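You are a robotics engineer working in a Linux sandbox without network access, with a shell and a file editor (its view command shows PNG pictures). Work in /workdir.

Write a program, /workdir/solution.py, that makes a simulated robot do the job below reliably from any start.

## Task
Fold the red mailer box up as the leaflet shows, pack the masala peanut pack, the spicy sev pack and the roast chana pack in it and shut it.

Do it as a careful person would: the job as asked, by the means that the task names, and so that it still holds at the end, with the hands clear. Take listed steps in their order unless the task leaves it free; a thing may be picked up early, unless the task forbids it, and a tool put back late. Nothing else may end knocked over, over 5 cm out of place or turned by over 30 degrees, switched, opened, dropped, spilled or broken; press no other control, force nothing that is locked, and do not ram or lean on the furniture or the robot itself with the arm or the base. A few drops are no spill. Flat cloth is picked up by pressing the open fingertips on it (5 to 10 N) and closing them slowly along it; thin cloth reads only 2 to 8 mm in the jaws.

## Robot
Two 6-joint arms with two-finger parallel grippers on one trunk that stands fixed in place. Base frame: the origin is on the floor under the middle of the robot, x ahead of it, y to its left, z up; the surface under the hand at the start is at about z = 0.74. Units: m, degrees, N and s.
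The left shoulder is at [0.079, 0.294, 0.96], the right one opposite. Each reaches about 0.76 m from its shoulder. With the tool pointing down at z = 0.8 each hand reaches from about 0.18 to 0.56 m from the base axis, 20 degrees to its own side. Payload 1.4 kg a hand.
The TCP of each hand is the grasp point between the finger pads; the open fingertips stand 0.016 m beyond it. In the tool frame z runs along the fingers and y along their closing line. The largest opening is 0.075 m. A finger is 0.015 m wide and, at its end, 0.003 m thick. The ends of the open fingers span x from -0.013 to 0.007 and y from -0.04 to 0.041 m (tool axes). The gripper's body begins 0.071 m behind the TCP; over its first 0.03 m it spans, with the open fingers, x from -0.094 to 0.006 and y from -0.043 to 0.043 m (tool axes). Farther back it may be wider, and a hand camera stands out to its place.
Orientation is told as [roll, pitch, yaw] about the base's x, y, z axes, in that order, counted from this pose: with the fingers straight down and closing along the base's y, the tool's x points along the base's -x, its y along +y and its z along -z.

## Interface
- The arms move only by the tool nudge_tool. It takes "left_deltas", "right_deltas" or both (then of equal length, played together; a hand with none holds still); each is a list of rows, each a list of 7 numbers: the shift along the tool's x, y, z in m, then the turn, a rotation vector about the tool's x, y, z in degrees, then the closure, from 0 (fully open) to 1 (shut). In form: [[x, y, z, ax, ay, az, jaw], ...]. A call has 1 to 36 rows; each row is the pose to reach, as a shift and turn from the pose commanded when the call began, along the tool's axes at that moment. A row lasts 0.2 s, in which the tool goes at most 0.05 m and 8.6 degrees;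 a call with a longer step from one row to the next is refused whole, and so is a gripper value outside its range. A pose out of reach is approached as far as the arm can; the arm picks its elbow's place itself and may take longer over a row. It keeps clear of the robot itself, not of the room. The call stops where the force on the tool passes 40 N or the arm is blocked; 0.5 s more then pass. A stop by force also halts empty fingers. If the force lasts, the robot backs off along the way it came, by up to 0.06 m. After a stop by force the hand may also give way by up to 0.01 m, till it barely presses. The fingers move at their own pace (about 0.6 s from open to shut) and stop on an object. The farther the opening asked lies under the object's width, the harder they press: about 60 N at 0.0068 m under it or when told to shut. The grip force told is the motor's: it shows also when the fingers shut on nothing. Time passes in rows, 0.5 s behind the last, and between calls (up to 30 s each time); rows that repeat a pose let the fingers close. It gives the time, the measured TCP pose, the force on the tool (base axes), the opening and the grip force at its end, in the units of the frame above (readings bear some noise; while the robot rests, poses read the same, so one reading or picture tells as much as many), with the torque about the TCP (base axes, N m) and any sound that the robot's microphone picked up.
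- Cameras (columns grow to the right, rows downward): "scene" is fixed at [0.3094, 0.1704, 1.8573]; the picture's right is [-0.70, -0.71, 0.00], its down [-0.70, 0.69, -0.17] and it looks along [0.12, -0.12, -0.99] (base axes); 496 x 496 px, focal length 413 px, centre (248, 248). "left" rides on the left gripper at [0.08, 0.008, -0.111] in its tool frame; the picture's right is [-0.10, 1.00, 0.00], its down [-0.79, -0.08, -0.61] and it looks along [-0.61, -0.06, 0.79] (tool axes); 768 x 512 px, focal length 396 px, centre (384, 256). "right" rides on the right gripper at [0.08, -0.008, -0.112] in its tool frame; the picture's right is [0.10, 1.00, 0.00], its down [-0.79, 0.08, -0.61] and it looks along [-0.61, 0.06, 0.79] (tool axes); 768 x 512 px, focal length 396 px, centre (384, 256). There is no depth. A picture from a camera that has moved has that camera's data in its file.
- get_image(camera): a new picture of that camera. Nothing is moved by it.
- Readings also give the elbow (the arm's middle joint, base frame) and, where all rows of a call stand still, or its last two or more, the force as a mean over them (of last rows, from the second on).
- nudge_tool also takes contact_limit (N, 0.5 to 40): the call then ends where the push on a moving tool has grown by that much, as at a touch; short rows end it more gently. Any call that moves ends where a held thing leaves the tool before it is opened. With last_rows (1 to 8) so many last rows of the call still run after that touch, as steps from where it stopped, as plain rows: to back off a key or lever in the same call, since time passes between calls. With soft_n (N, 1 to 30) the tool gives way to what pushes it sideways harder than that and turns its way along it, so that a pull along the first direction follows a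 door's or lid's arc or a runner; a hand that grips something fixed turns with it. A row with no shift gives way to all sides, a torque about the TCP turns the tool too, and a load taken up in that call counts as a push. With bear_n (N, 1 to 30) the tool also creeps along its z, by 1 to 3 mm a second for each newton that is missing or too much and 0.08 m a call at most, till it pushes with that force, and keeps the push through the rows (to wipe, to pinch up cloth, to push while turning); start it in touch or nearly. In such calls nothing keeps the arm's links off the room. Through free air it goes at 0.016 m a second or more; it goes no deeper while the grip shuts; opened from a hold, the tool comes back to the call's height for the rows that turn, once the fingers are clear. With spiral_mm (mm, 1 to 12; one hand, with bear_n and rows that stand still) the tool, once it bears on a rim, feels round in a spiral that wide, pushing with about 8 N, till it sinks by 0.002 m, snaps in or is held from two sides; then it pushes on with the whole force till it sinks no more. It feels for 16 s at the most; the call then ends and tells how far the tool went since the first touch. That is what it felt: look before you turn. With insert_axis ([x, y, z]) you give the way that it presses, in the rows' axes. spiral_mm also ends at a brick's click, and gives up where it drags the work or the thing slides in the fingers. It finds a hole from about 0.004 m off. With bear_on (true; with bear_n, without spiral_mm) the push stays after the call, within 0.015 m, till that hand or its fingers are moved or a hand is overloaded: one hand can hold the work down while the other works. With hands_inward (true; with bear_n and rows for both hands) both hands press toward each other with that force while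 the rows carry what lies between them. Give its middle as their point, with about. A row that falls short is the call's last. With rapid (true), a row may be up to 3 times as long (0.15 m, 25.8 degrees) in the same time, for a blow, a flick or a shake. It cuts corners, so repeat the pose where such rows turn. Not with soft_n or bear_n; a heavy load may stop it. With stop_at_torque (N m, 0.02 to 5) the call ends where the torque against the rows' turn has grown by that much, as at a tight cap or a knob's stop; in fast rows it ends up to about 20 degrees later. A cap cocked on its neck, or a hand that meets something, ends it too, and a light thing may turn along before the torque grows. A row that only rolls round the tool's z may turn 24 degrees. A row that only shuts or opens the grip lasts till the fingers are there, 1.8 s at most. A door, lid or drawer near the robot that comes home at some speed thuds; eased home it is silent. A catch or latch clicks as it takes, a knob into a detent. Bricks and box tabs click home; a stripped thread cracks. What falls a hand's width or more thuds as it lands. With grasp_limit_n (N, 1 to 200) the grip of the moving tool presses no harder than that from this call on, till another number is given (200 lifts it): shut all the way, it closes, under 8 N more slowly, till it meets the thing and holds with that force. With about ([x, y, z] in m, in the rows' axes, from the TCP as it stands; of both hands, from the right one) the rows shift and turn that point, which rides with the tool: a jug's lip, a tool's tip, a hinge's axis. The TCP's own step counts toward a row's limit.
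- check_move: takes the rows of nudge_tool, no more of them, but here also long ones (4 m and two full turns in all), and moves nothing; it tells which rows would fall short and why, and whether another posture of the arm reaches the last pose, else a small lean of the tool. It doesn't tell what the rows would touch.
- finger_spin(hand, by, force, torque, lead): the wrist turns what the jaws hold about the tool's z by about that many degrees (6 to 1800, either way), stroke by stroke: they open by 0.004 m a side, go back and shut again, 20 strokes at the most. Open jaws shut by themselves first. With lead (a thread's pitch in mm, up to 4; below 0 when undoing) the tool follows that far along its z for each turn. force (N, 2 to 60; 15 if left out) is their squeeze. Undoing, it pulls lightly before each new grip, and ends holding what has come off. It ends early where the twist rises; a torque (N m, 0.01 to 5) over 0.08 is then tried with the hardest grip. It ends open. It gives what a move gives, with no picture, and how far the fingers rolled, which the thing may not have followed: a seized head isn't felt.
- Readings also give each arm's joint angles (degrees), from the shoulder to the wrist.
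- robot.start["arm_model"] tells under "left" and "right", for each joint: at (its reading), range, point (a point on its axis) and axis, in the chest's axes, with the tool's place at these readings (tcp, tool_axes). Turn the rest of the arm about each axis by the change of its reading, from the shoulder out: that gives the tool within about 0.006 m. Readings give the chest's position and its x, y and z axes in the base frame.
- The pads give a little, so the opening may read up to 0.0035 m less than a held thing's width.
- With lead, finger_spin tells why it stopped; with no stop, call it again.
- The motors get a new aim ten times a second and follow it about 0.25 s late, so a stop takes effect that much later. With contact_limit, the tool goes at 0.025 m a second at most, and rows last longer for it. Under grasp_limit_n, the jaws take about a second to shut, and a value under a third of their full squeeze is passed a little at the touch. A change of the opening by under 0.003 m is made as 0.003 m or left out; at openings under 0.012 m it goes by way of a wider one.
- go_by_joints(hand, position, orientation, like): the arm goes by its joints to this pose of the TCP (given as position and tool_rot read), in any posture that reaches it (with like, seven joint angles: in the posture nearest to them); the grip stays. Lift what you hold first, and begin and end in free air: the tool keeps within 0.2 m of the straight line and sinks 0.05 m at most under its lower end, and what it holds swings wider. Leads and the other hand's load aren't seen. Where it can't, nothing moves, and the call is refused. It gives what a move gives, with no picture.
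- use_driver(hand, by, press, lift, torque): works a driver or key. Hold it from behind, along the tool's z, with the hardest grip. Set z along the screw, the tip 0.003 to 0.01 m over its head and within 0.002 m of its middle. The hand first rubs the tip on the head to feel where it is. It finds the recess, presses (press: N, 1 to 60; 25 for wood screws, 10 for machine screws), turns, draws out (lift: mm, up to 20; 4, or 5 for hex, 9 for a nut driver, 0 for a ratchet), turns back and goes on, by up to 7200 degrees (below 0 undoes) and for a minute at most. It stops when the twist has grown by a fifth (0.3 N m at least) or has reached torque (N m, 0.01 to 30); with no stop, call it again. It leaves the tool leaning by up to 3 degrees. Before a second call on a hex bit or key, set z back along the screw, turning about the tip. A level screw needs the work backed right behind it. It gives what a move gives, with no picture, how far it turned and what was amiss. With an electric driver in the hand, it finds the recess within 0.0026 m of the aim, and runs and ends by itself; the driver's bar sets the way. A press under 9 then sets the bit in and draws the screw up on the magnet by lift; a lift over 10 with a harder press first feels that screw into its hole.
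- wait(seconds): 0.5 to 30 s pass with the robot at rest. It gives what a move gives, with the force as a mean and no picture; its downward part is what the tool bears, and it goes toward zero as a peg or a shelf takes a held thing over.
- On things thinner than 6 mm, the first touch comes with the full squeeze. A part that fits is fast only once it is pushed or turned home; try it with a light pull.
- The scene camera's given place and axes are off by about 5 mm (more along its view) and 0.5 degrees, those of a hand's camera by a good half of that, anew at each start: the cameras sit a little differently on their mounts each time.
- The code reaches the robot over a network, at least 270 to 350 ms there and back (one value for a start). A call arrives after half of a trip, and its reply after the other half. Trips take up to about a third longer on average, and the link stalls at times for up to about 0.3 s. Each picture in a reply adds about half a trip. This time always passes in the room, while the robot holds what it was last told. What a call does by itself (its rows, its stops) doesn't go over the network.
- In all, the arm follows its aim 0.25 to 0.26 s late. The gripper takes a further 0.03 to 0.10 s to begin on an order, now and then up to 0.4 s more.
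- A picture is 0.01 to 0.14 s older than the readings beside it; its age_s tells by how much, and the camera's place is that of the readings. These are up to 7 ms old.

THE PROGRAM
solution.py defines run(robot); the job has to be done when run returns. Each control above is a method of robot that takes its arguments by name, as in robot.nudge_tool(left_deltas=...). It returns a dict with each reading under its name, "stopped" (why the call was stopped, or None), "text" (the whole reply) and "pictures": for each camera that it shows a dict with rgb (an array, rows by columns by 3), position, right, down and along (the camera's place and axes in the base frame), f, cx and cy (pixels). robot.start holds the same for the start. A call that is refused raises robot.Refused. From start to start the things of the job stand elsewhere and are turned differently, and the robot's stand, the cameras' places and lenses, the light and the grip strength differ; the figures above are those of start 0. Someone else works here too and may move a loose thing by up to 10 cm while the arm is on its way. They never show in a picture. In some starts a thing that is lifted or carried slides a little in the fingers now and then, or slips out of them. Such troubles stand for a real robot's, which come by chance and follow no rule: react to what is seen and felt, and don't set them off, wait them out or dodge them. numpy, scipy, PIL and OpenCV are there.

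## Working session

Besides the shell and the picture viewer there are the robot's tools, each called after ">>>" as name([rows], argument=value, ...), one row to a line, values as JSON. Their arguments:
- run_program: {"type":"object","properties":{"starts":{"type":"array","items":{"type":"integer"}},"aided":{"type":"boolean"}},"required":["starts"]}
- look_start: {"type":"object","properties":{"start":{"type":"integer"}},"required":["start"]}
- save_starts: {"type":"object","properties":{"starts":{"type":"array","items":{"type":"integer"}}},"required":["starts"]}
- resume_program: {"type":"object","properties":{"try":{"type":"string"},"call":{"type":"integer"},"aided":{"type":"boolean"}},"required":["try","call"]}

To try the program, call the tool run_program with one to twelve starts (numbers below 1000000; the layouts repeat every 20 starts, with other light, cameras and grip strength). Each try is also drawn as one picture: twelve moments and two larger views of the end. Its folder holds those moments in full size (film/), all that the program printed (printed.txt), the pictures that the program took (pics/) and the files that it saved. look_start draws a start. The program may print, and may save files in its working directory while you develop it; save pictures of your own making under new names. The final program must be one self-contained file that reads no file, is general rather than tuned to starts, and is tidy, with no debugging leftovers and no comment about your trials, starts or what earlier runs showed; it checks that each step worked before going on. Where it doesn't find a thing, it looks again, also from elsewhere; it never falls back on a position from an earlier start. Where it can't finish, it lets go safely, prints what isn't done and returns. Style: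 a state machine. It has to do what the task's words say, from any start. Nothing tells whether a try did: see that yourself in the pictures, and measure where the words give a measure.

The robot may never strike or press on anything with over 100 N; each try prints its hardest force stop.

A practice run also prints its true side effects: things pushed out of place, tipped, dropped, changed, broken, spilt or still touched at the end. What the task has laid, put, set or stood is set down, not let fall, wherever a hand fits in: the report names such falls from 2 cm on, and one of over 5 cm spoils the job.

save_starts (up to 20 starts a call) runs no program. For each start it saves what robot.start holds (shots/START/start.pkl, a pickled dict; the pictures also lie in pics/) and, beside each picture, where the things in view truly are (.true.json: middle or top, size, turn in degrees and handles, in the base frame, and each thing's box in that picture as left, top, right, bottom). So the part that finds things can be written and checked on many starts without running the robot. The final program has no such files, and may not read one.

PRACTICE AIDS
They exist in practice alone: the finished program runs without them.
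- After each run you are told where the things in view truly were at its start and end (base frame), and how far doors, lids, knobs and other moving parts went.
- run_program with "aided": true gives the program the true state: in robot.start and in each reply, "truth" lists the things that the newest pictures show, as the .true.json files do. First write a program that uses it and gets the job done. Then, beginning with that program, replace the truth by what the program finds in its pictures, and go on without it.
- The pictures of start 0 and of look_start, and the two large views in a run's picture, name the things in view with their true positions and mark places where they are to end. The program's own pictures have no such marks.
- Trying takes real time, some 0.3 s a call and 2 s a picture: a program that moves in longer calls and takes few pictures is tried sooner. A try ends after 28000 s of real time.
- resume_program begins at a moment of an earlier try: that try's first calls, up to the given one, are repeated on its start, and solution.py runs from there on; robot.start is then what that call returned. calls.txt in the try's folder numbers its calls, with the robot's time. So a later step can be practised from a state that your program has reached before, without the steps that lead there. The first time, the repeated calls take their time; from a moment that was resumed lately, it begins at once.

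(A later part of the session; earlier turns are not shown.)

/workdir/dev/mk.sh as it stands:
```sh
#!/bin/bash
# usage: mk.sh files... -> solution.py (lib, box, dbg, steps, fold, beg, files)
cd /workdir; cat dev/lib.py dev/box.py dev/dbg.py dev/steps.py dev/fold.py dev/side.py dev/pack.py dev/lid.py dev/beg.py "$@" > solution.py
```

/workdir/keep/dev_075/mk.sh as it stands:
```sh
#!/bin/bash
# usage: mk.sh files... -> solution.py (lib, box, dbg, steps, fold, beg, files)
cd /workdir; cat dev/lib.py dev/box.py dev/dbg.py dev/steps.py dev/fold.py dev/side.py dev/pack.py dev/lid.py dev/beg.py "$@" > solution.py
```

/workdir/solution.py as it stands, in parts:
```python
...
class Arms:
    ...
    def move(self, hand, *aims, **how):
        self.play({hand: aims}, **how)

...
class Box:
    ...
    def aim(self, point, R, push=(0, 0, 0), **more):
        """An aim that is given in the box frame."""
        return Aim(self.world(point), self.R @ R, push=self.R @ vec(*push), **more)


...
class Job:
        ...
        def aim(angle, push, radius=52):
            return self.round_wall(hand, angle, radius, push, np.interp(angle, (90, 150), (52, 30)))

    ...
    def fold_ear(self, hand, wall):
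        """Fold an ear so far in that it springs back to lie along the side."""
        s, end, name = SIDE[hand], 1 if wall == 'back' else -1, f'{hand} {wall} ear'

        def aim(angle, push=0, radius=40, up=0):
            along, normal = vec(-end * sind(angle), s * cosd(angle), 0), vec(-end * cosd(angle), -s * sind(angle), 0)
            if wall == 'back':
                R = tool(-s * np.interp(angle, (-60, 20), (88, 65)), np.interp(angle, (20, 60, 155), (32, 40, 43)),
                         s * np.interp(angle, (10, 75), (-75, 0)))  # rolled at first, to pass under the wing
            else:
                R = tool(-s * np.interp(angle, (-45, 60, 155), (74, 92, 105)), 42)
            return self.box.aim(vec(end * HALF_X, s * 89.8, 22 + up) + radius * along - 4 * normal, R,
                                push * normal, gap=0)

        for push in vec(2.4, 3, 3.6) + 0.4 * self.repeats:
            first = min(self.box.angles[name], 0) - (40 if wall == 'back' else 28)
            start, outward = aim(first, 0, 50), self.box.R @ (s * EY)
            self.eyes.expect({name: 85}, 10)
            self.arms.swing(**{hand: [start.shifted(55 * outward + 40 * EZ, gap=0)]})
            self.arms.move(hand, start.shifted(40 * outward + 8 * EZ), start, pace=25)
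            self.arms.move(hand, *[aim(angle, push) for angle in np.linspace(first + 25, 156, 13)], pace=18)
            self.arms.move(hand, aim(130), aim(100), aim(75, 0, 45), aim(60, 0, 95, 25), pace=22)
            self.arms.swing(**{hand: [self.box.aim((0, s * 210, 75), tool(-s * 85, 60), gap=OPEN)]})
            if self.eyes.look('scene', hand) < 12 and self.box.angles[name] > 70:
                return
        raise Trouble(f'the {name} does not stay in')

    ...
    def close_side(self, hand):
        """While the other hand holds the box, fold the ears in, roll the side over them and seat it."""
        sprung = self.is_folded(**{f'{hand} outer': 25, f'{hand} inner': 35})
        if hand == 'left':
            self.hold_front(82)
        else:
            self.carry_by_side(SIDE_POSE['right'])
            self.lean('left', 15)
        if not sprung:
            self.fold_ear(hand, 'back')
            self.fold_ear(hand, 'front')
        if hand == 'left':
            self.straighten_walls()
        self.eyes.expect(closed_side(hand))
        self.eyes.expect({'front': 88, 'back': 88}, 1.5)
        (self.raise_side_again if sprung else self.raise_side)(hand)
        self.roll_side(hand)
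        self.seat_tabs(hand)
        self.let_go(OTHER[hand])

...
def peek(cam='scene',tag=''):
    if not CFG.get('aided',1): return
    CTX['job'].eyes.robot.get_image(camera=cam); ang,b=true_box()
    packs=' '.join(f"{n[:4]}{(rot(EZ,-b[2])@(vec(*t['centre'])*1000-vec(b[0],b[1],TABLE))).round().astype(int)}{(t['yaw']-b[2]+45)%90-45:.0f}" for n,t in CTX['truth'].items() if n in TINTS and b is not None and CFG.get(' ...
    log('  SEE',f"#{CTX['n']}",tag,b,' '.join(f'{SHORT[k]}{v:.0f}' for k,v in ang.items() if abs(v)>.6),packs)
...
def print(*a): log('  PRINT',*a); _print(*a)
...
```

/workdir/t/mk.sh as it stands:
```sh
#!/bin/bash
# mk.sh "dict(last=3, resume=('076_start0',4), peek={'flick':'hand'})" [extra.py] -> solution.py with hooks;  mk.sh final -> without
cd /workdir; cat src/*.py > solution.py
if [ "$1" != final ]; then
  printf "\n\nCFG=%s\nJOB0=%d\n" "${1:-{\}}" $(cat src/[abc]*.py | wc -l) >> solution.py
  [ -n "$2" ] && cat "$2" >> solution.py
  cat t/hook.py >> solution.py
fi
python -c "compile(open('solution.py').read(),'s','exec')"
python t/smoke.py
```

>>> run_program(starts=[96], aided=true)

```text
start 96: the program ran to its end; ended at 562 s after 279 calls; force stops 0; side effects: none; picture: runs/131_start96/film.png
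truly, at the start (base frame, m): red mailer box middle [0.371, 0.198, 0.741], turned -117.0 degrees; masala peanut pack middle [0.368, -0.134, 0.757], turned -118.0 degrees; red mailer box inside top [0.375, 0.197, 0.743], turned -117.0 degrees; spicy sev pack middle [0.437, -0.166, 0.757], turned -115.0 degrees; roast chana pack middle [0.506, -0.198, 0.757], turned -112.0 degrees; red mailer box front wall middle [0.293, 0.239, 0.741], turned to 0.0 degrees (shut 90.0, open 0.0); red mailer box back wall middle [0.451, 0.157, 0.741], turned to -0.0 degrees (shut 90.0, open 0.0); red mailer box left outer wall middle [0.429, 0.31, 0.741], turned to -0.0 degrees (shut 90.0, open 0.0); red mailer box left front ear middle [0.346, 0.341, 0.741], turned to -0.0 degrees (shut 90.0, open 0.0); red mailer box right outer wall middle [0.313, 0.087, 0.741], turned to -0.0 degrees (shut 90.0, open 0.0); red mailer box left back ear middle [0.502, 0.26, 0.741], turned to 0.0 degrees (shut 90.0, open 0.0); red mailer box right front ear middle [0.241, 0.137, 0.741], turned to -0.0 degrees (shut 90.0, open 0.0); red mailer box left wall top middle [0.446, 0.342, 0.741], turned to 0.0 degrees (shut 90.0, open 0.0); red mailer box right back ear middle [0.396, 0.056, 0.741], turned to 0.0 degrees (shut 90.0, open 0.0); pack tray middle [0.437, -0.166, 0.747], turned -115.0 degrees; red mailer box right wall top middle [0.297, 0.055, 0.741], turned to 0.0 degrees (shut 90.0, open 0.0)
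truly, at the end (base frame, m): red mailer box middle [0.426, 0.189, 0.742], turned -81.0 degrees; masala peanut pack middle [0.368, -0.134, 0.757], turned -118.0 degrees; red mailer box inside top [0.43, 0.19, 0.743], turned -81.0 degrees; spicy sev pack middle [0.437, -0.166, 0.757], turned -115.0 degrees; roast chana pack middle [0.506, -0.198, 0.757], turned -112.0 degrees; red mailer box left lid wing middle [0.497, 0.307, 0.854], turned to -1.5 degrees (shut 90.0, open 0.0); red mailer box left inner wall middle [0.397, 0.381, 0.756], turned to -0.7 degrees (shut 90.0, open 0.0); red mailer box left wall top middle [0.402, 0.349, 0.743], turned to 23.2 degrees (shut 90.0, open 0.0); red mailer box left front ear middle [0.363, 0.293, 0.774], turned to 29.2 degrees (shut 90.0, open 0.0); red mailer box left back ear middle [0.445, 0.285, 0.774], turned to 85.8 degrees (shut 90.0, open 0.0); red mailer box left outer wall middle [0.407, 0.314, 0.742], turned to -0.0 degrees (shut 90.0, open 0.0); pack tray middle [0.437, -0.166, 0.747], turned -115.0 degrees; red mailer box tuck flap middle [0.553, 0.208, 0.927], turned to -1.2 degrees (shut 90.0, open 0.0); red mailer box lid middle [0.512, 0.202, 0.854], turned to -26.0 degrees (shut 90.0, open 0.0); red mailer box back wall middle [0.484, 0.198, 0.774], turned to 86.9 degrees (shut 90.0, open 0.0); red mailer box front wall middle [0.368, 0.18, 0.774], turned to 85.4 degrees (shut 90.0, open 0.0)
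truly, parts that move: red mailer box front wall turns from 90 (shut) to 0 (open) degrees: 0 at the start, 0 to 154.3 on the way, 85.4 at the end; red mailer box back wall turns from 90 (shut) to 0 (open) degrees: -0 at the start, -0 to 160.3 on the way, 86.9 at the end; red mailer box left outer wall turns from 90 (shut) to 0 (open) degrees: -0 at the start, -0 to 6 on the way, -0 at the end; red mailer box left front ear turns from 90 (shut) to 0 (open) degrees: -0 at the start, -52.8 to 33.5 on the way, 29.2 at the end; red mailer box right outer wall turns from 90 (shut) to 0 (open) degrees: -0 at the start, -0 to 8.2 on the way, 0.7 at the end; red mailer box left back ear turns from 90 (shut) to 0 (open) degrees: 0 at the start, -75.1 to 172 on the way, 85.8 at the end; red mailer box right front ear turns from 90 (shut) to 0 (open) degrees: -0 at the start, -52.8 to 0.1 on the way, -23.7 at the end; red mailer box left wall top turns from 90 (shut) to 0 (open) degrees: 0 at the start, 0 to 28 on the way, 23.2 at the end
Trouble while trying to close the left side: the left side does not close
Trouble while trying to close the left side: the left side does not close
Not done: close the left side, lock the left side, close the right side, lock the right side, fold the right wing, fold the left wing, fold the tuck flap, crease the tuck flap, pack the masala peanut pack, pack the spicy sev pack, pack the roast chana pack, shut the lid
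```

```bash
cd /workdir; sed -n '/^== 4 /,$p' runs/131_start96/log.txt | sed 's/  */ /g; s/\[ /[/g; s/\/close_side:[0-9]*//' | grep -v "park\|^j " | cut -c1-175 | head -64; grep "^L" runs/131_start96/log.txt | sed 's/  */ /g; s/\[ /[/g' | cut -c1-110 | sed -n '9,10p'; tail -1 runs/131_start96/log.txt
```

```text
== 4 close the left side #175 t334 real420
s #176 hover:141/carry_by_front:255 l at[-73 27 155] e[-1 2 -3] w60
L #178 confirm:137/hover:142 sl 0.90 [409 107 91] d[-11.7 3.2 0.5] Lfe-18 Rfe-14(-17)
m #179 carry_by_front:256/bring_box:288 l at[-65 25 40] e[-1 0 2] w60
m #181 carry:247/carry_by_front:259 l at[96 73 41] e[1 -3 3] w3
L #183 carry:250/carry_by_front:259 sr 0.93 [411 206 11] d[-13. 4.1 1. ] front78 Lfe-18 Rfe-14(-20)
m #185 carry_by_front:261/bring_box:288 l at[-74 88 204] e[0 3 -4] w38
L #189 inspect:134/bring_box:291 slr 0.95 [412 207 12] d[-12. 5. 1.6] front79 Rfe-14
s #190 hover:141/hold_front:458 r at[-74 -57 120] e[-1 -2 -1] w52
L #192 confirm:137/hover:142 sr 0.96 [413 207 12] d[-10.5 4.7 1.7] Rfe-14(-20)
m #193 hold_front:459 r at[-59 -55 37] e[2 0 4] w52
m #195 lean:160/hold_front:461 r at[-64 -58 31] e[-4 -2 -4] w2
s #196 fold_ear:482 l at[107 151 55] e[1 1 -7] w0
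m #197 fold_ear:483 l at[106 96 20] e[-1 1 -2] w0
m #198 fold_ear:484 l at[44 55 29] e[8 0 7] w0
m #199 fold_ear:485 l at[-25 142 42] e[-1 2 -5] w0
s #200 fold_ear:486 l at[-1 209 75] e[-1 -1 0] w75
L #202 fold_ear:487 sl 0.85 0.88 0.85 0.89 0.82 0.85 [413 206 11] d[-11.8 4.1 2. ] front80 Lbe85(90)~10 Rfe-14(-20)
s #203 fold_ear:482 l at[-101 173 62] e[-4 -2 0] w0
m #204 fold_ear:483 l at[-95 120 21] e[1 0 -1] w0
m #205 fold_ear:484 l at[-52 52 21] e[-16 -3 -1] w0
m #206 fold_ear:485 l at[24 142 48] e[0 1 1] w0
s #207 fold_ear:486 l at[-1 209 72] e[-1 -1 -3] w75
L #209 fold_ear:487 sl 0.85 0.87 0.85 0.84 [413 206 11] d[-11.8 3.9 1.9] Lfe85(33)~10 Lbe86(90)~10 Rfe-14(-20)
s #210 straighten_walls:498 l at[87 151 44] e[-3 1 -1] w0
m #211 straighten_walls:499 l at[52 83 35] e[-8 7 -1] w0
m #212 straighten_walls:500 l at[40 189 67] e[0 -1 -3] w0
m #213 straighten_walls:501 r at[-58 -59 32] e[-2 -4 -4] w2
s #214 raise_side:513 l at[22 278 70] e[2 3 0] w0
m #215 raise_side:515 r at[-55 -66 48] e[3 1 6] w2
m #216 raise_side:516 l at[1 206 28] e[1 1 0] w0
m #217 raise_side:517 r at[-59 -62 32] e[-1 -3 0] w2
m #218 raise_side:518 l at[-1 80 116] e[-1 -6 -2] w75
m #219 raise_side:520 l at[-9 45 79] e[-9 1 -6] w75
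m #220 raise_side:521 l at[0 51 46] e[-8 7 -6] w72
m #221 roll_side:547 l at[5 76 10] e[-3 10 -1] w31
m #222 roll_side:550 l at[4 78 9] e[-4 -7 -1] w2
m #223 roll_side:552 l at[4 82 10] e[-4 -7 -2] w2
 PRINT Trouble while trying to close the left side: the left side does not close
== 99 back off #224 t447 real617
m #229 back_off:186 l at[-18 85 198] e[-2 0 -2] w26
m #230 back_off:186 r at[-58 -89 198] e[2 0 -2] w16
L #234 inspect:134/back_off:188 slr 0.73 0.85 0.72 0.87 0.84 [415 204 11] d[-12.5 7.4 1.8] lid-27 tuck0 Lfe98(34)~26 Lbe86 Lo3(0) Lt-4(23)~20 Li24(-1)~20 Rfe-13~10 Rbe-35~4
== 4 close the left side #234 t460 real642
s #235 hover:141/hold_front:458 r at[-75 -52 120] e[-2 3 -1] w52
L #237 confirm:137/hover:142 sr 0.83 [415 202 11] d[-12.4 4.5 1.6] tuck-0 Lfe98(34)~26 Lbe87 Lo3 Lt-5~14 Li23(-1)~14 Rfe-14(-20)~10 Rbe-35~4
m #238 hold_front:459 r at[-63 -52 35] e[-2 3 2] w52
m #240 lean:160/hold_front:461 r at[-65 -56 30] e[-3 -3 -4] w2
s #241 fold_ear:482 l at[92 180 63] e[0 -1 1] w0
m #242 fold_ear:483 l at[92 129 21] e[0 3 -1] w0
m #243 fold_ear:484 l at[46 53 31] e[9 -1 9] w0
m #244 fold_ear:485 l at[-23 140 45] e[1 0 -2] w0
s #245 fold_ear:486 l at[1 208 76] e[1 -2 1] w75
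L #247 fold_ear:487 sl 0.73 0.84 [413 200 9] d[-12.3 4.8 1.3] Lfe98(28)~25 Lbe85(94)~10 Lt-4(23)~10 Li24(-1)~9 Rfe-14(-20)~10 Rbe-35~4
s #248 fold_ear:482 l at[-85 184 63] e[-2 -3 1] w0
m #249 fold_ear:483 l at[-84 130 21] e[0 -2 -1] w0
m #250 fold_ear:484 l at[-56 52 23] e[-19 -3 1] w0
m #251 fold_ear:485 l at[23 137 48] e[-1 -4 1] w0
s #252 fold_ear:486 l at[0 207 72] e[0 -3 -3] w75
L #254 fold_ear:487 sl 0.84 [412 200 9] d[-12.7 4.7 1.3] lid-23 tuck-9~5 Lfe85(29)~10 Lbe85(94)~10 Lt-3(23)~7 Li24(-1)~6 Rfe-14(-20)~10 Rbe-35~4
s #255 straighten_walls:498 l at[89 151 48] e[-1 1 3] w0
m #256 straighten_walls:499 l at[59 83 39] e[-1 7 3] w0
m #257 straighten_walls:500 l at[42 186 68] e[2 -4 -2] w0
m #258 straighten_walls:501 r at[-58 -58 30] e[-2 -5 -4] w2
L #26 inspect:134 slr 0.98 [363 202 -26] d[-7.8 3.6 0.8] 
L #29 confirm:137/press:149 sl 0.87 [362 201 -27] d[-8.9 3. 0.3] 
t560 real811 calls279 off [-1.   1.8 -1.7  6.6 -0.6  2.8] [ 0.4 -0.3  0.4 -0.2 -0.7  1.5]
```

```bash
cd /workdir; sed -n 9,34p src/b_box.py | cut -c1-130; for r in runs/11[678]_* runs/123_* runs/127_*; do [ -f $r/log.txt ] && grep -E "fold_ear" $r/log.txt | sed 's/  */ /g; s/\[ /[/g' | awk -v r=${r#runs/} '/^m/{n++; if(n%3==2){match($0,/e\[[^]]*\]/); e=e" "substr($0,RSTART+1,RLENGTH-1)}} /^L/{k++; w=(k==1?"Lbe":k==2?"Lfe":k==3?"Rbe":"Rfe"); if(match($0,w"[^ ~]*")) e=e substr($0,RSTART+3,RLENGTH-3)} END{if(n) print r, e}'; done | cut -c1-130
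```

```text
def cut_blank():
    """For each panel its parent, its crease (axis and place) and its outline in the flat blank."""
    def mirrored(half):
        return half + [(x, -y) for x, y in half[::-1]]

    notch = [(-121.6 + 10 * sind(a), 10 * cosd(a)) for a in (0, 25, 50, 75)]
    corner = [(264 + 25 * sind(a), 52 + 25 * cosd(a)) for a in (0, 22, 45, 68, 90)]
    panels = {
        'base': (None, None, mirrored([(-HALF_X, HALF_Y), (HALF_X, HALF_Y)])),
        'front': ('base', (0, -HALF_X), mirrored([(-HALF_X, 89.8), (-121.6, 89.8)] + notch)),
        'back': ('base', (0, HALF_X), mirrored([(HALF_X, 89.8), (121.7, 89.8)])),
        'lid': ('back', (0, 121.7), mirrored([(121.7, 81.6), (230.7, 81.6)])),
        'tuck': ('lid', (0, 230.7), mirrored([(230.7, 77)] + corner))}
    ear = [(60, 89.8), (60, 139), (63, 142), (104, 142), (117.3, 118), (119.5, 89.8)]
    wing = [(123, 81.6), (128, 100), (138, 113), (151, 124.5), (171, 137), (204, 137), (223.5, 81.6)]
    for side, s in SIDE.items():
        for name, parent, crease, outline in (
                ('front ear', 'front', 89.8, [(-x, y) for x, y in ear]),
                ('back ear', 'back', 89.8, ear),
                ('wing', 'lid', 81.6, wing),
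                ('outer', 'base', HALF_Y, [(-58.2, HALF_Y), (-58.2, 158.3), (58.2, 158.3), (58.2, HALF_Y)]),
                ('top', f'{side} outer', 158.3, [(-54, 158.3), (-54, 165.3), (54, 165.3), (54, 158.3)]),
                ('inner', f'{side} top', 165.3, [(-54, 165.3), (-51, 228.3), (51, 228.3), (54, 165.3)])):
            panels[f'{side} {name}'] = parent, (1, s * crease), [(x, s * y) for x, y in outline]
    return panels

116_start44  [9 0 5]85(82) [-9 0 0]85 [7 0 6]85 [-8 3 2]85
116_start48  [9 -1 6]85(83) [-9 -2 -1]85 [7 2 8]85 [-8 2 3]85
116_start54  [8 -1 5]85 [-8 -2 1]85(82) [10 4 10]84 [-6 2 3]85
116_start56  [7 -1 6]85(89) [-10 -2 0]85(82) [12 2 10]84 [-8 2 3]85
116_start58  [9 1 6]85(83) [-12 -2 -1]85(87) [7 1 7]85 [-7 0 3]85(83)
116_start59  [8 -2 6]86 [-10 -1 0]85 [11 4 9]84 [-8 2 3]85
116_start60  [10 -2 6]85 [-10 -2 0]85 [10 5 9]85 [-6 2 4]85
116_start61  [9 -1 6]85(82) [-9 -1 0]85
116_start62  [9 -1 5]85 [-10 -1 -1]85 [10 2 10]85 [-7 1 3]85
116_start63  [11 -1 7]85 [-9 -2 0]85 [9 1 8]85 [-6 2 3]85
117_start44  [9 -1 5]85(83) [-11 -2 -1]85 [12 -4 5]84 [-8 2 4]85 [8 -12 2]83
117_start61  [10 -2 5]85 [-11 -2 -1]85 [7 -1 7]85 [-6 2 3]85
117_start64  [9 -1 6]84(82) [-10 -2 0]85 [8 1 8]85 [-7 2 3]85
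117_start65  [10 -2 6]85(88) [-10 -1 -1]85 [11 3 10]85 [-6 0 3]85
117_start66  [8 -1 5]85 [-11 -1 0]85 [9 2 8]85 [-6 1 2]85(83)
117_start67  [8 0 4]85 [-10 -1 0]85 [10 3 9]84 [-7 2 3]85
117_start68  [10 -1 7]86 [-10 -1 0]85 [9 0 8]84 [-7 1 3]85
117_start69  [10 -1 8]85 [-9 -1 0]85 [6 0 6]85 [-7 0 4]85(82)
117_start70  [7 -1 5]85(88) [-9 0 1]85(83) [12 2 8]84 [-7 1 3]85
117_start71  [8 -1 5]85(88) [-10 -2 0]85 [11 1 9]85 [-6 2 3]85
118_start44  [11 -1 6]85 [-11 -1 0]85 [8 3 10]85 [-9 3 3]85
118_start64  [12 -1 7]86 [-11 -3 0]85 [9 2 10]85 [-10 2 4]85
118_start67  [9 0 8]85 [-11 -1 0]85 [9 3 9]84 [-8 2 4]85
118_start70  [10 0 9]85(89) [-12 -1 0]85 [11 2 11]85 [-9 1 4]85
118_start72  [10 -1 7]84 [-11 -1 0]85 [10 4 10]84 [-8 2 4]85
118_start73  [10 -2 5]85 [-11 -2 0]85 [11 4 11]85 [-8 2 3]85
118_start74  [10 -1 7]86 [-11 -1 0]85 [10 2 9]85 [-8 2 4]85
118_start75  [10 0 7]85 [-9 0 1]85(82) [9 4 9]84 [-9 2 4]85
123_start44  [10 -1 7]85(83) [-11 -2 0]85 [8 1 9]85 [-9 3 3]85
123_start64  [12 -1 7]85 [-9 -1 1]85 [8 1 8]85 [-9 3 4]85
123_start76  [7 0 5]86(90) [-12 -3 0]85(83) [9 4 10]84 [-9 2 4]85
123_start77  [11 -1 8]86 [-12 0 -1]85(87) [9 3 10]84 [-8 2 3]85
123_start80  [10 -2 9]85 [-10 -2 0]85 [9 5 10]84 [-9 2 3]85
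123_start81  [11 -1 6]85 [-9 0 0]85 [6 1 7]85 [-9 4 3]85
127_start82  [10 0 6]85(87) [-12 -3 -1]85 [9 3 11]84 [-9 2 4]85
127_start87  [11 -2 7]85 [-11 -2 0]85 [10 4 11]84 [-9 3 3]85
```

```bash
cd /workdir; t/mk.sh "dict(last=4,tries=1,resume=('131_start96',4))" | tail -1; python - <<'EOF'
s=open('solution.py').read()
old="            self.arms.move(hand, *[aim(angle, push) for angle in np.linspace(first + 25, 156, 13)], pace=18)\n"
assert s.count(old)==1
s=s.replace(old,"""            A = np.linspace(first + 25, 156, 13)
            for part in (np.array_split(A, 7) if wall == 'front' else [A]):
                self.arms.move(hand, *[aim(angle, push) for angle in part], pace=18); peek(hand, f'a{part[-1]:.0f}')
""")
s=s.replace("            self.fold_ear(hand, 'front')\n","            self.fold_ear(hand, 'front'); raise StopIteration\n")
open('solution.py','w').write(s)
EOF
```

```text
smoke ok
```

>>> resume_program(try="131_start96", call=175, aided=true)

```text
start 96: the program ran to its end; ended at 417 s after 48 calls; force stops 0; side effects: gift front is still touched; picture: runs/132_start96/film.png
truly, at the start (base frame, m): red mailer box middle [0.371, 0.198, 0.741], turned -117.0 degrees; masala peanut pack middle [0.368, -0.134, 0.757], turned -118.0 degrees; red mailer box inside top [0.375, 0.197, 0.743], turned -117.0 degrees; spicy sev pack middle [0.437, -0.166, 0.757], turned -115.0 degrees; roast chana pack middle [0.506, -0.198, 0.757], turned -112.0 degrees; red mailer box front wall middle [0.293, 0.239, 0.741], turned to 0.0 degrees (shut 90.0, open 0.0); red mailer box back wall middle [0.451, 0.157, 0.741], turned to -0.0 degrees (shut 90.0, open 0.0); red mailer box left outer wall middle [0.429, 0.31, 0.741], turned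 to -0.0 degrees (shut 90.0, open 0.0); red mailer box left front ear middle [0.346, 0.341, 0.741], turned to -0.0 degrees (shut 90.0, open 0.0); red mailer box right outer wall middle [0.313, 0.087, 0.741], turned to -0.0 degrees (shut 90.0, open 0.0); red mailer box left back ear middle [0.502, 0.26, 0.741], turned to 0.0 degrees (shut 90.0, open 0.0); red mailer box right front ear middle [0.241, 0.137, 0.741], turned to -0.0 degrees (shut 90.0, open 0.0); red mailer box left wall top middle [0.446, 0.342, 0.741], turned to 0.0 degrees (shut 90.0, open 0.0); red mailer box right back ear middle [0.396, 0.056, 0.741], turned to 0.0 degrees (shut 90.0, open 0.0); pack tray middle [0.437, -0.166, 0.747], turned -115.0 degrees; red mailer box right wall top middle [0.297, 0.055, 0.741], turned to 0.0 degrees (shut 90.0, open 0.0)
truly, at the end (base frame, m): red mailer box middle [0.429, 0.2, 0.742], turned -80.0 degrees; masala peanut pack middle [0.368, -0.134, 0.757], turned -118.0 degrees; red mailer box inside top [0.433, 0.201, 0.743], turned -80.0 degrees; spicy sev pack middle [0.437, -0.166, 0.757], turned -115.0 degrees; roast chana pack middle [0.506, -0.198, 0.757], turned -112.0 degrees; red mailer box right front ear middle [0.379, 0.077, 0.771], turned to -19.6 degrees (shut 90.0, open 0.0); red mailer box front wall middle [0.368, 0.19, 0.773], turned to 81.1 degrees (shut 90.0, open 0.0); red mailer box left inner wall middle [0.396, 0.395, 0.742], turned to -0.0 degrees (shut 90.0, open 0.0); red mailer box left wall top middle [0.402, 0.36, 0.742], turned to 0.0 degrees (shut 90.0, open 0.0); red mailer box right outer wall middle [0.45, 0.076, 0.742], turned to 0.1 degrees (shut 90.0, open 0.0); red mailer box left outer wall middle [0.408, 0.325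, 0.742], turned to 0.1 degrees (shut 90.0, open 0.0); red mailer box right wall top middle [0.456, 0.041, 0.742], turned to 0.1 degrees (shut 90.0, open 0.0); red mailer box left front ear middle [0.377, 0.286, 0.776], turned to 81.7 degrees (shut 90.0, open 0.0); red mailer box left back ear middle [0.451, 0.295, 0.777], turned to 91.8 degrees (shut 90.0, open 0.0); red mailer box back wall middle [0.49, 0.211, 0.774], turned to 79.4 degrees (shut 90.0, open 0.0); red mailer box left lid wing middle [0.51, 0.322, 0.851], turned to 0.1 degrees (shut 90.0, open 0.0)
truly, parts that move: red mailer box front wall turns from 90 (shut) to 0 (open) degrees: 0 at the start, 0 to 154.3 on the way, 81.1 at the end; red mailer box back wall turns from 90 (shut) to 0 (open) degrees: -0 at the start, -0 to 160.3 on the way, 79.4 at the end; red mailer box left outer wall turns from 90 (shut) to 0 (open) degrees: -0 at the start, -0 to 1 on the way, 0.1 at the end; red mailer box left front ear turns from 90 (shut) to 0 (open) degrees: -0 at the start, -52.8 to 155.5 on the way, 81.7 at the end; red mailer box right outer wall turns from 90 (shut) to 0 (open) degrees: -0 at the start, -0 to 1 on the way, 0.1 at the end; red mailer box left back ear turns from 90 (shut) to 0 (open) degrees: 0 at the start, -75.1 to 172 on the way, 91.8 at the end; red mailer box right front ear turns from 90 (shut) to 0 (open) degrees: -0 at the start, -52.8 to 0.1 on the way, -19.6 at the end; red mailer box left wall top turns from 90 (shut) to 0 (open) degrees: 0 at the start, 0 to 0.2 on the way, 0 at the end
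```

```bash
cd /workdir && cp keep/final_129.py solution.py && wc -l solution.py && diff -rq src keep/src_129; ls keep | tail -5; python -c "import ast;ast.parse(open('solution.py').read());print('ok')"
```

```text
1914 solution.py
src_117
src_123
src_126
src_126b
src_129
ok
```

```bash
cd /workdir && tail -n 60 runs/132_start96/log.txt | cut -c1-260; ls runs/132_start96 runs/132_start96/pics | head -60
```

```text
== 4 close the left side #175 t334 real339
s #176 hover:141/carry_by_front:255 l at[-72  25 157] e[ 0  0 -1] w60
L #178 confirm:137/hover:142 sl 0.75 0.81 [409 107  90] d[-11.5   2.5   0.3] lid-31(-24)~4 Lfe-18 Rfe-14(-17) Rw-10(0)~13
m #179 carry_by_front:256/bring_box:288 l at[-66  24  40] e[-2 -1  2] w60
j #180 pinch:163/carry_by_front:257 l (0, 25) w2.6
m #181 carry:247/carry_by_front:259 l at[94 71 42] e[-1 -5  4] w3
L #183 carry:250/carry_by_front:259 sr 0.91 [414 205  11] d[-13.9   3.8   0.9] front77 lid-29(-26) Lfe-18 Rfe-14(-20) Rw-3
j #184 carry_by_front:260/bring_box:288 l (38,) w37.6
m #185 carry_by_front:261/bring_box:288 l at[-74  88 204] e[ 0  3 -4] w38
s #186 park:127/inspect:130 l at[ 19 236 206] e[-2  1  1] w75
s #186 park:127/inspect:130 r at[-161 -396  206] e[1 0 1] w75
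L #189 inspect:134/bring_box:291 slr 0.96 [415 206  12] d[-12.1   5.2   1.6] 
s #190 hover:141/hold_front:458 r at[-74 -58 120] e[-1 -3 -1] w52
L #192 confirm:137/hover:142 sr 0.96 [416 206  12] d[-10.6   4.6   1.8] Rfe-14(-20)
m #193 hold_front:459/close_side:583 r at[-60 -55  37] e[1 0 4] w52
j #194 pinch:163/hold_front:460 r (0, 30) w2.6
m #195 lean:160/hold_front:461 r at[-64 -56  33] e[-5 -2 -4] w3
s #196 fold_ear:482/close_side:588 l at[110 153  57] e[ 4  3 -5] w0
m #197 fold_ear:483/close_side:588 l at[108  96  20] e[ 1  1 -2] w0
m #198 fold_ear:486/close_side:588 l at[44 54 29] e[ 7 -1  7] w0
  SEE #199 a156 [429. 200.  10.   0.] Lbe172 Rfe-20 front81 back79 lid-26 Lfe-20 
m #200 fold_ear:487/close_side:588 l at[-25 142  42] e[-1  2 -5] w0
s #201 fold_ear:488/close_side:588 l at[  0 210  75] e[0 0 0] w75
L #203 fold_ear:489/close_side:588 sl 0.86 0.90 0.87 0.82 0.85 [417 205  11] d[-12.3   5.    1.1] front80 Lbe85(92)~10 Rfe-14(-20)
s #204 fold_ear:482/close_side:589 l at[-101  172   61] e[-5 -3 -1] w0
m #205 fold_ear:483/close_side:589 l at[-97 120  21] e[ 0  0 -1] w0
m #206 fold_ear:486/close_side:589 l at[-54 131  25] e[12  2  3] w0
  SEE #207 a-8 [429. 200.  10.   0.] Lfe30 Rfe-20 front81 Lbe92 back79 lid-26 tuck-1 
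m #208 fold_ear:486/close_side:589 l at[-38 127  25] e[ 7 -2  3] w0
  SEE #209 a22 [429. 200.  10.   0.] Lfe47 Rfe-20 front81 Lbe92 back79 lid-26 
m #210 fold_ear:486/close_side:589 l at[-20 117  26] e[ 8 -1  4] w0
  SEE #211 a51 [429. 200.  10.   0.] Lfe68 Rfe-20 Lbe92 front81 back79 lid-26 
m #212 fold_ear:486/close_side:589 l at[-14  95  25] e[ 3 -5  3] w0
  SEE #213 a81 [429. 200.  10.   0.] Lfe91 Lbe92 Rfe-20 front81 back79 lid-26 
m #214 fold_ear:486/close_side:589 l at[-23  75  24] e[-5 -4  2] w0
  SEE #215 a111 [429. 200.  10.   0.] Lfe115 Lbe92 Rfe-20 front81 back79 
m #216 fold_ear:486/close_side:589 l at[-36  58  24] e[-7 -4  2] w0
  SEE #217 a141 [429. 200.  10.   0.] Lfe140 Rfe-20 Lbe92 front81 back79 
m #218 fold_ear:486/close_side:589 l at[-47  53  22] e[-10  -2   0] w0
  SEE #219 a156 [429. 200.  10.   0.] Lfe156 Rfe-20 front81 Lbe92 back79 
m #220 fold_ear:487/close_side:589 l at[ 25 140  49] e[ 1 -1  2] w0
s #221 fold_ear:488/close_side:589 l at[  1 205  73] e[ 1 -5 -2] w75
L #223 fold_ear:489/close_side:589 sl 0.84 0.87 0.83 0.86 0.80 0.84 [417 205  11] d[-12.2   4.8   1.2] Lfe85(82)~10 Lbe86(92)~10 Rfe-14(-20)
STOP
t416 real494 calls223 off [-0.7  1.8 -1.6  6.1 -1.2  2.7] [ 0.6 -0.2  0.7  0.2 -0.7  1.4]
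runs/132_start96:
calls.txt
data.pkl
film
film.png
log.txt
pics
printed.txt
solution.py
state4.pkl

runs/132_start96/pics:
212_right.json
212_right.png
215_scene.json
215_scene.png
216_left.json
216_left.png
220_scene.json
220_scene.png
221_right.json
221_right.png
225_scene.json
225_scene.png
226_left.json
226_left.png
227_right.json
227_right.png
229_scene.json
229_scene.png
230_right.json
230_right.png
237_left.json
237_left.png
241_scene.json
241_scene.png
242_left.json
242_left.png
246_left.json
246_left.png
248_left.json
248_left.png
250_left.json
250_left.png
252_left.json
252_left.png
254_left.json
254_left.png
256_left.json
256_left.png
258_left.json
258_left.png
262_scene.json
262_scene.png
263_left.json
263_left.png
```

```bash
cd /workdir && sed -n 440,640p src/d_job.py
```

```text
            self.raise_lid(slope, 110, (172, 184))
            arms.move('left', *[self.round_wall('left', *at, gap=OPEN) for at in ((85, 190), (55, 200), (42, 245))])
        arms.move('left', *[self.round_wall('left', *at, lean=57) for at in ((38, 245), (30, 130), (42, 58))])
        self.overfold('left', 50, 6.5, (14, 19, 23, 26, 29, 32, 34), 163, 59)
        self.folds['back'] += 1
        arms.move('right', leaning(32, 15), leaning(40, 15), pace=15, rest=2)
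        arms.move('right', leaning(0, 12), bend=5)
        self.lift('right', by=100)
        arms.swing(left=[box.aim((260, 20, 130), scoop('left', 45))])

    # ---- ears and side walls

    def hold_front(self, angle):
        """Pinch the front wall with the right hand, set it to an angle and lean on it."""
        def aim(height, **more):
            wall = rot(EY, angle - 90)
            return self.box.aim(vec(-HALF_X, -55, CARD / 2) + wall @ (height * EZ), wall @ tool(90, 56), **more)

        self.hover('right', aim(120, gap=52))
        self.arms.move('right', aim(80), aim(32), pace=20)
        self.pinch('right', 30)
        self.lean('right', 15)
        self.eyes.expect({'front': angle}, min(4, self.eyes.doubt['front'] + 1))

    def fold_ear(self, hand, wall):
        """Fold an ear so far in that it springs back to lie along the side."""
        s, end, name = SIDE[hand], 1 if wall == 'back' else -1, f'{hand} {wall} ear'

        def aim(angle, push=0, radius=40, up=0):
            along, normal = vec(-end * sind(angle), s * cosd(angle), 0), vec(-end * cosd(angle), -s * sind(angle), 0)
            if wall == 'back':
                R = tool(-s * np.interp(angle, (-60, 20), (88, 65)), np.interp(angle, (20, 60, 155), (32, 40, 43)),
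                         s * np.interp(angle, (10, 75), (-75, 0)))  # rolled at first, to pass under the wing
            else:
                R = tool(-s * np.interp(angle, (-45, 60, 155), (74, 92, 105)), 42)
            return self.box.aim(vec(end * HALF_X, s * 89.8, 22 + up) + radius * along - 4 * normal, R,
                                push * normal, gap=0)

        for push in vec(2.4, 3, 3.6) + 0.4 * self.repeats:
            first = min(self.box.angles[name], 0) - (40 if wall == 'back' else 28)
            start, outward = aim(first, 0, 50), self.box.R @ (s * EY)
            self.eyes.expect({name: 85}, 10)
            self.arms.swing(**{hand: [start.shifted(55 * outward + 40 * EZ, gap=0)]})
            self.arms.move(hand, start.shifted(40 * outward + 8 * EZ), start, pace=25)
            self.arms.move(hand, *[aim(angle, push) for angle in np.linspace(first + 25, 156, 13)], pace=18)
            self.arms.move(hand, aim(130), aim(100), aim(75, 0, 45), aim(60, 0, 95, 25), pace=22)
            self.arms.swing(**{hand: [self.box.aim((0, s * 210, 75), tool(-s * 85, 60), gap=OPEN)]})
            if self.eyes.look('scene', hand) < 12 and self.box.angles[name] > 70:
                return
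        raise Trouble(f'the {name} does not stay in')

    def straighten_walls(self):
        """Nudge the back wall and tilt the held front wall upright, or the side won't close over their ears."""
        arms, box = self.arms, self.box

        def aim(x, y, z=36, push=0):
            return box.aim((x, y, z), tool(-82, 34, -75), -push * EX, gap=0)

        arms.swing(left=[aim(40, 190, 70), aim(90, 150, 45)])
        arms.move('left', aim(85, 76), aim(60, 76, push=3), pace=20, rest=1)
        arms.move('left', aim(80, 76), aim(85, 150, 45), aim(40, 190, 70), pace=20)
        arms.move('right', arms.aim['right'].turned(box.world((-HALF_X, 0, CARD / 2)), rot(box.R @ EY, 5)))

    def raise_side(self, hand):
        """Tip the held box, get under the flat side, raise it and bend its inner wall over the ears."""
        arms, box, s, holder = self.arms, self.box, SIDE[hand], OTHER[hand]

        def under(outer, top, inner, push, lean, gap):
            R, t = box.panel(f'{hand} inner', {f'{hand} outer': outer, f'{hand} top': top, f'{hand} inner': inner})
            return box.aim(R @ vec(0, s * 210, -5) + t, leaning_out(hand, lean), push * R[:, 2],
                           at=(0, -s * gap / 2, 16), gap=gap)

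        level, low = arms.here(holder), leaning_out(hand, 52)
        arms.swing(**{hand: [box.aim((20, s * 275, 70), low, gap=0)]})
        tipped = level.turned(box.world((0, -s * HALF_Y, 0)), rot(box.R @ EX, s * 13))
        arms.move(holder, level, tipped.shifted(3 * EZ), pace=15)
        arms.move(hand, box.aim((0, s * 255, 31), low), box.aim((0, s * 205, 28), low), pace=20)
        arms.move(holder, level, level.but(push=-15 * EZ), pace=15)
        arms.move(hand, *[under(a, 8, 8, 1.6, np.interp(a, (30, 90), (52, 15)), np.interp(a, (55, 90), (0, OPEN)))
                          for a in np.linspace(25, 90, 6)], pace=20)
        arms.move(hand, *[under(90, top, 13, 2.5, lean, OPEN) for top, lean in ((25, 8), (45, 3), (65, 0))], pace=15)
        arms.move(hand, self.astride(hand, 43, 68, 75, 90, 2.5), self.astride(hand, 44, 52, 72, 110, 2.5), pace=8)

    def raise_side_again(self, hand):
        """Push a side that has sprung half open upright with the outer finger, and set the other on its inner wall."""
        s, first = SIDE[hand], np.clip(self.box.angles[f'{hand} outer'] - 20, 15, 60)

        def behind(angle, radius=57, push=0):
            along, normal = vec(0, s * cosd(angle), sind(angle)), vec(0, -s * sind(angle), cosd(angle))
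            return self.box.aim(vec(8, s * HALF_Y, CARD / 2) + radius * along - 2 * normal,
                                leaning_out(hand, np.interp(angle, (35, 90), (54, 12))), push * normal,
                                at=(0, s * OPEN / 2, 16), gap=OPEN)

        self.arms.swing(**{hand: [behind(first, 140)]})
        self.arms.move(hand, behind(first), *[behind(angle, push=2) for angle in np.linspace(first + 15, 90, 5)],
                       pace=15)
        self.arms.move(hand, self.astride(hand, 42, 66, 54, 110), self.astride(hand, 44, 52, 54, 110, 2.5), pace=8)

    def astride(self, hand, y, z, gap, angle, push=0):
        """The aim that has the inner fingertip at a place in the box, pushing on a wall that is bent by an angle."""
        s = SIDE[hand]
        return self.box.aim((8, s * y, z), tool(0, 65), push * vec(0, -s * cosd(angle), -sind(angle)),
                            at=(0, -s * gap / 2, 16), gap=gap)

    def roll_side(self, hand):
        """Sweep the inner wall down and close the fingers on the whole side."""
        arms = self.arms
        arms.move(hand, *[self.astride(hand, *row) for row in (
            (46, 46, 56, 117, 2.5), (51, 36, 47, 130, 2.5), (55, 28, 42, 141, 2.5), (60, 19, 37, 151, 2),
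            (66, 11, 31, 159, 2))], pace=4, rest=1)
        arms.move(hand, self.astride(hand, 76, 10, 18, 170, 2), self.astride(hand, 85, 10, 9.6, 180).but(gap=0),
                  pace=4, rest=2)
        arms.move(hand, self.at_side(hand, 12))
        thickness = arms.width(hand)
        arms.jaws(hand, thickness + 14)
        require(6 < thickness < 11, f'the {hand} side does not close')

    def seat_tabs(self, hand):
        """Pinch the side lightly and lean on it till its tabs click; rocking lets the fingers creep down."""
        arms = self.arms
        for squeeze in (10, 6, 10, 4, 12, 7):
            if self.is_locked(hand):
                break
            arms.move(hand, self.at_side(hand, 34, gap=18), pace=20)
            self.pinch(hand, squeeze)
            for force, rock in ((8, 0), (15, 0), (15, 8), (15, 8), (20, 0), (20, 8), (20, 8)):
                if self.is_locked(hand) or arms.where(hand)[2] < TABLE + 14:
                    break
                self.lean(hand, force, 8)
                if rock and not self.is_locked(hand):
                    aim, axis = arms.aim[hand], self.box.R @ EY
                    arms.move(hand, *[aim.turned(aim.point, rot(axis, angle)) for angle in (rock, -rock, 0)], bend=6)
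            self.lean(hand, 0, 15)
            arms.jaws(hand, 18)
        arms.jaws(hand, 30 if self.is_locked(hand) else 55)
        arms.move(hand, self.at_side(hand, 30), self.at_side(hand, 110))

    def close_side(self, hand):
        """While the other hand holds the box, fold the ears in, roll the side over them and seat it."""
        sprung = self.is_folded(**{f'{hand} outer': 25, f'{hand} inner': 35})
        if hand == 'left':
            self.hold_front(82)
        else:
            self.carry_by_side(SIDE_POSE['right'])
            self.lean('left', 15)
        if not sprung:
            self.fold_ear(hand, 'back')
            self.fold_ear(hand, 'front')
        if hand == 'left':
            self.straighten_walls()
        self.eyes.expect(closed_side(hand))
        self.eyes.expect({'front': 88, 'back': 88}, 1.5)
        (self.raise_side_again if sprung else self.raise_side)(hand)
        self.roll_side(hand)
        self.seat_tabs(hand)
        self.let_go(OTHER[hand])

    def hold_side(self, hand):
        """Press the box down by the top of a closed side, out of the way of the lid and its wing.

        The lower fingertip is set against the wall first, so that the upper one comes down on the middle of the top.
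        """
        arms, box, s, R = self.arms, self.box, SIDE[hand], leaning_out(hand, 60, 90 if hand == 'left' else 65)

        def aim(y, z, gap, **more):
            return box.aim((5, s * y, z), R, at=(5, s * gap / 2, 16), gap=gap, **more)

        self.hover(hand, aim(135, 130, 23))
        arms.move(hand, aim(112, 55, 23), aim(95, 55, 23, pace=6), aim(88, 56, 11, pace=3.5), pace=25, rest=2)
        box.place(*box.pose + box.R @ vec(0, -5 * s, 0))
        for force in (7, 14):
            arms.move(hand, arms.here(hand, push=box.R @ vec(0, -0.12 * s, -1) * force), pace=12)
        require(box.local(arms.where(hand))[2] > 45, f'the finger has slid off the {hand} side')

    def leave_side(self, hand):
        here, out = self.arms.here(hand), self.box.R @ vec(0, SIDE[hand], 1)
        self.arms.move(hand, here, here.shifted(10 * out), here.shifted(70 * out), pace=20)

    def lock_side(self, hand):
        """Seat the tabs once more; if they still don't click, press on top of the side."""
        self.straddle(hand, 30)
        self.seat_tabs(hand)
        if not self.is_locked(hand):
            self.hold_side(hand)
            self.leave_side(hand)

    # ---- the flaps of the lid

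    def on_lid(self, panel, angles, point, R, push=(0, 0, 0), **more):
        """An aim in a panel's flat coordinates, with the tool turned as if the panel stood upright."""
        frame, shift = self.box.panel(panel, angles)
        return self.box.aim(frame @ vec(*point) + shift, frame @ rot(EY, 90) @ R, frame @ vec(*push), **more)

    def wring(self, hand, aim, first, most, rest):
        """Pinch a flap, turn it over its crease and let it come back to where it rests."""
        arms = self.arms
        arms.swing(**{hand: [aim(first, 70).but(gap=52)]})
        arms.move(hand, aim(first), pace=30)
        self.pinch(hand, 30)
        arms.move(hand, *map(aim, np.r_[np.linspace(first, most, 15)[1:], np.linspace(most, rest, 7)[1:]]))
        arms.jaws(hand, 22)
```

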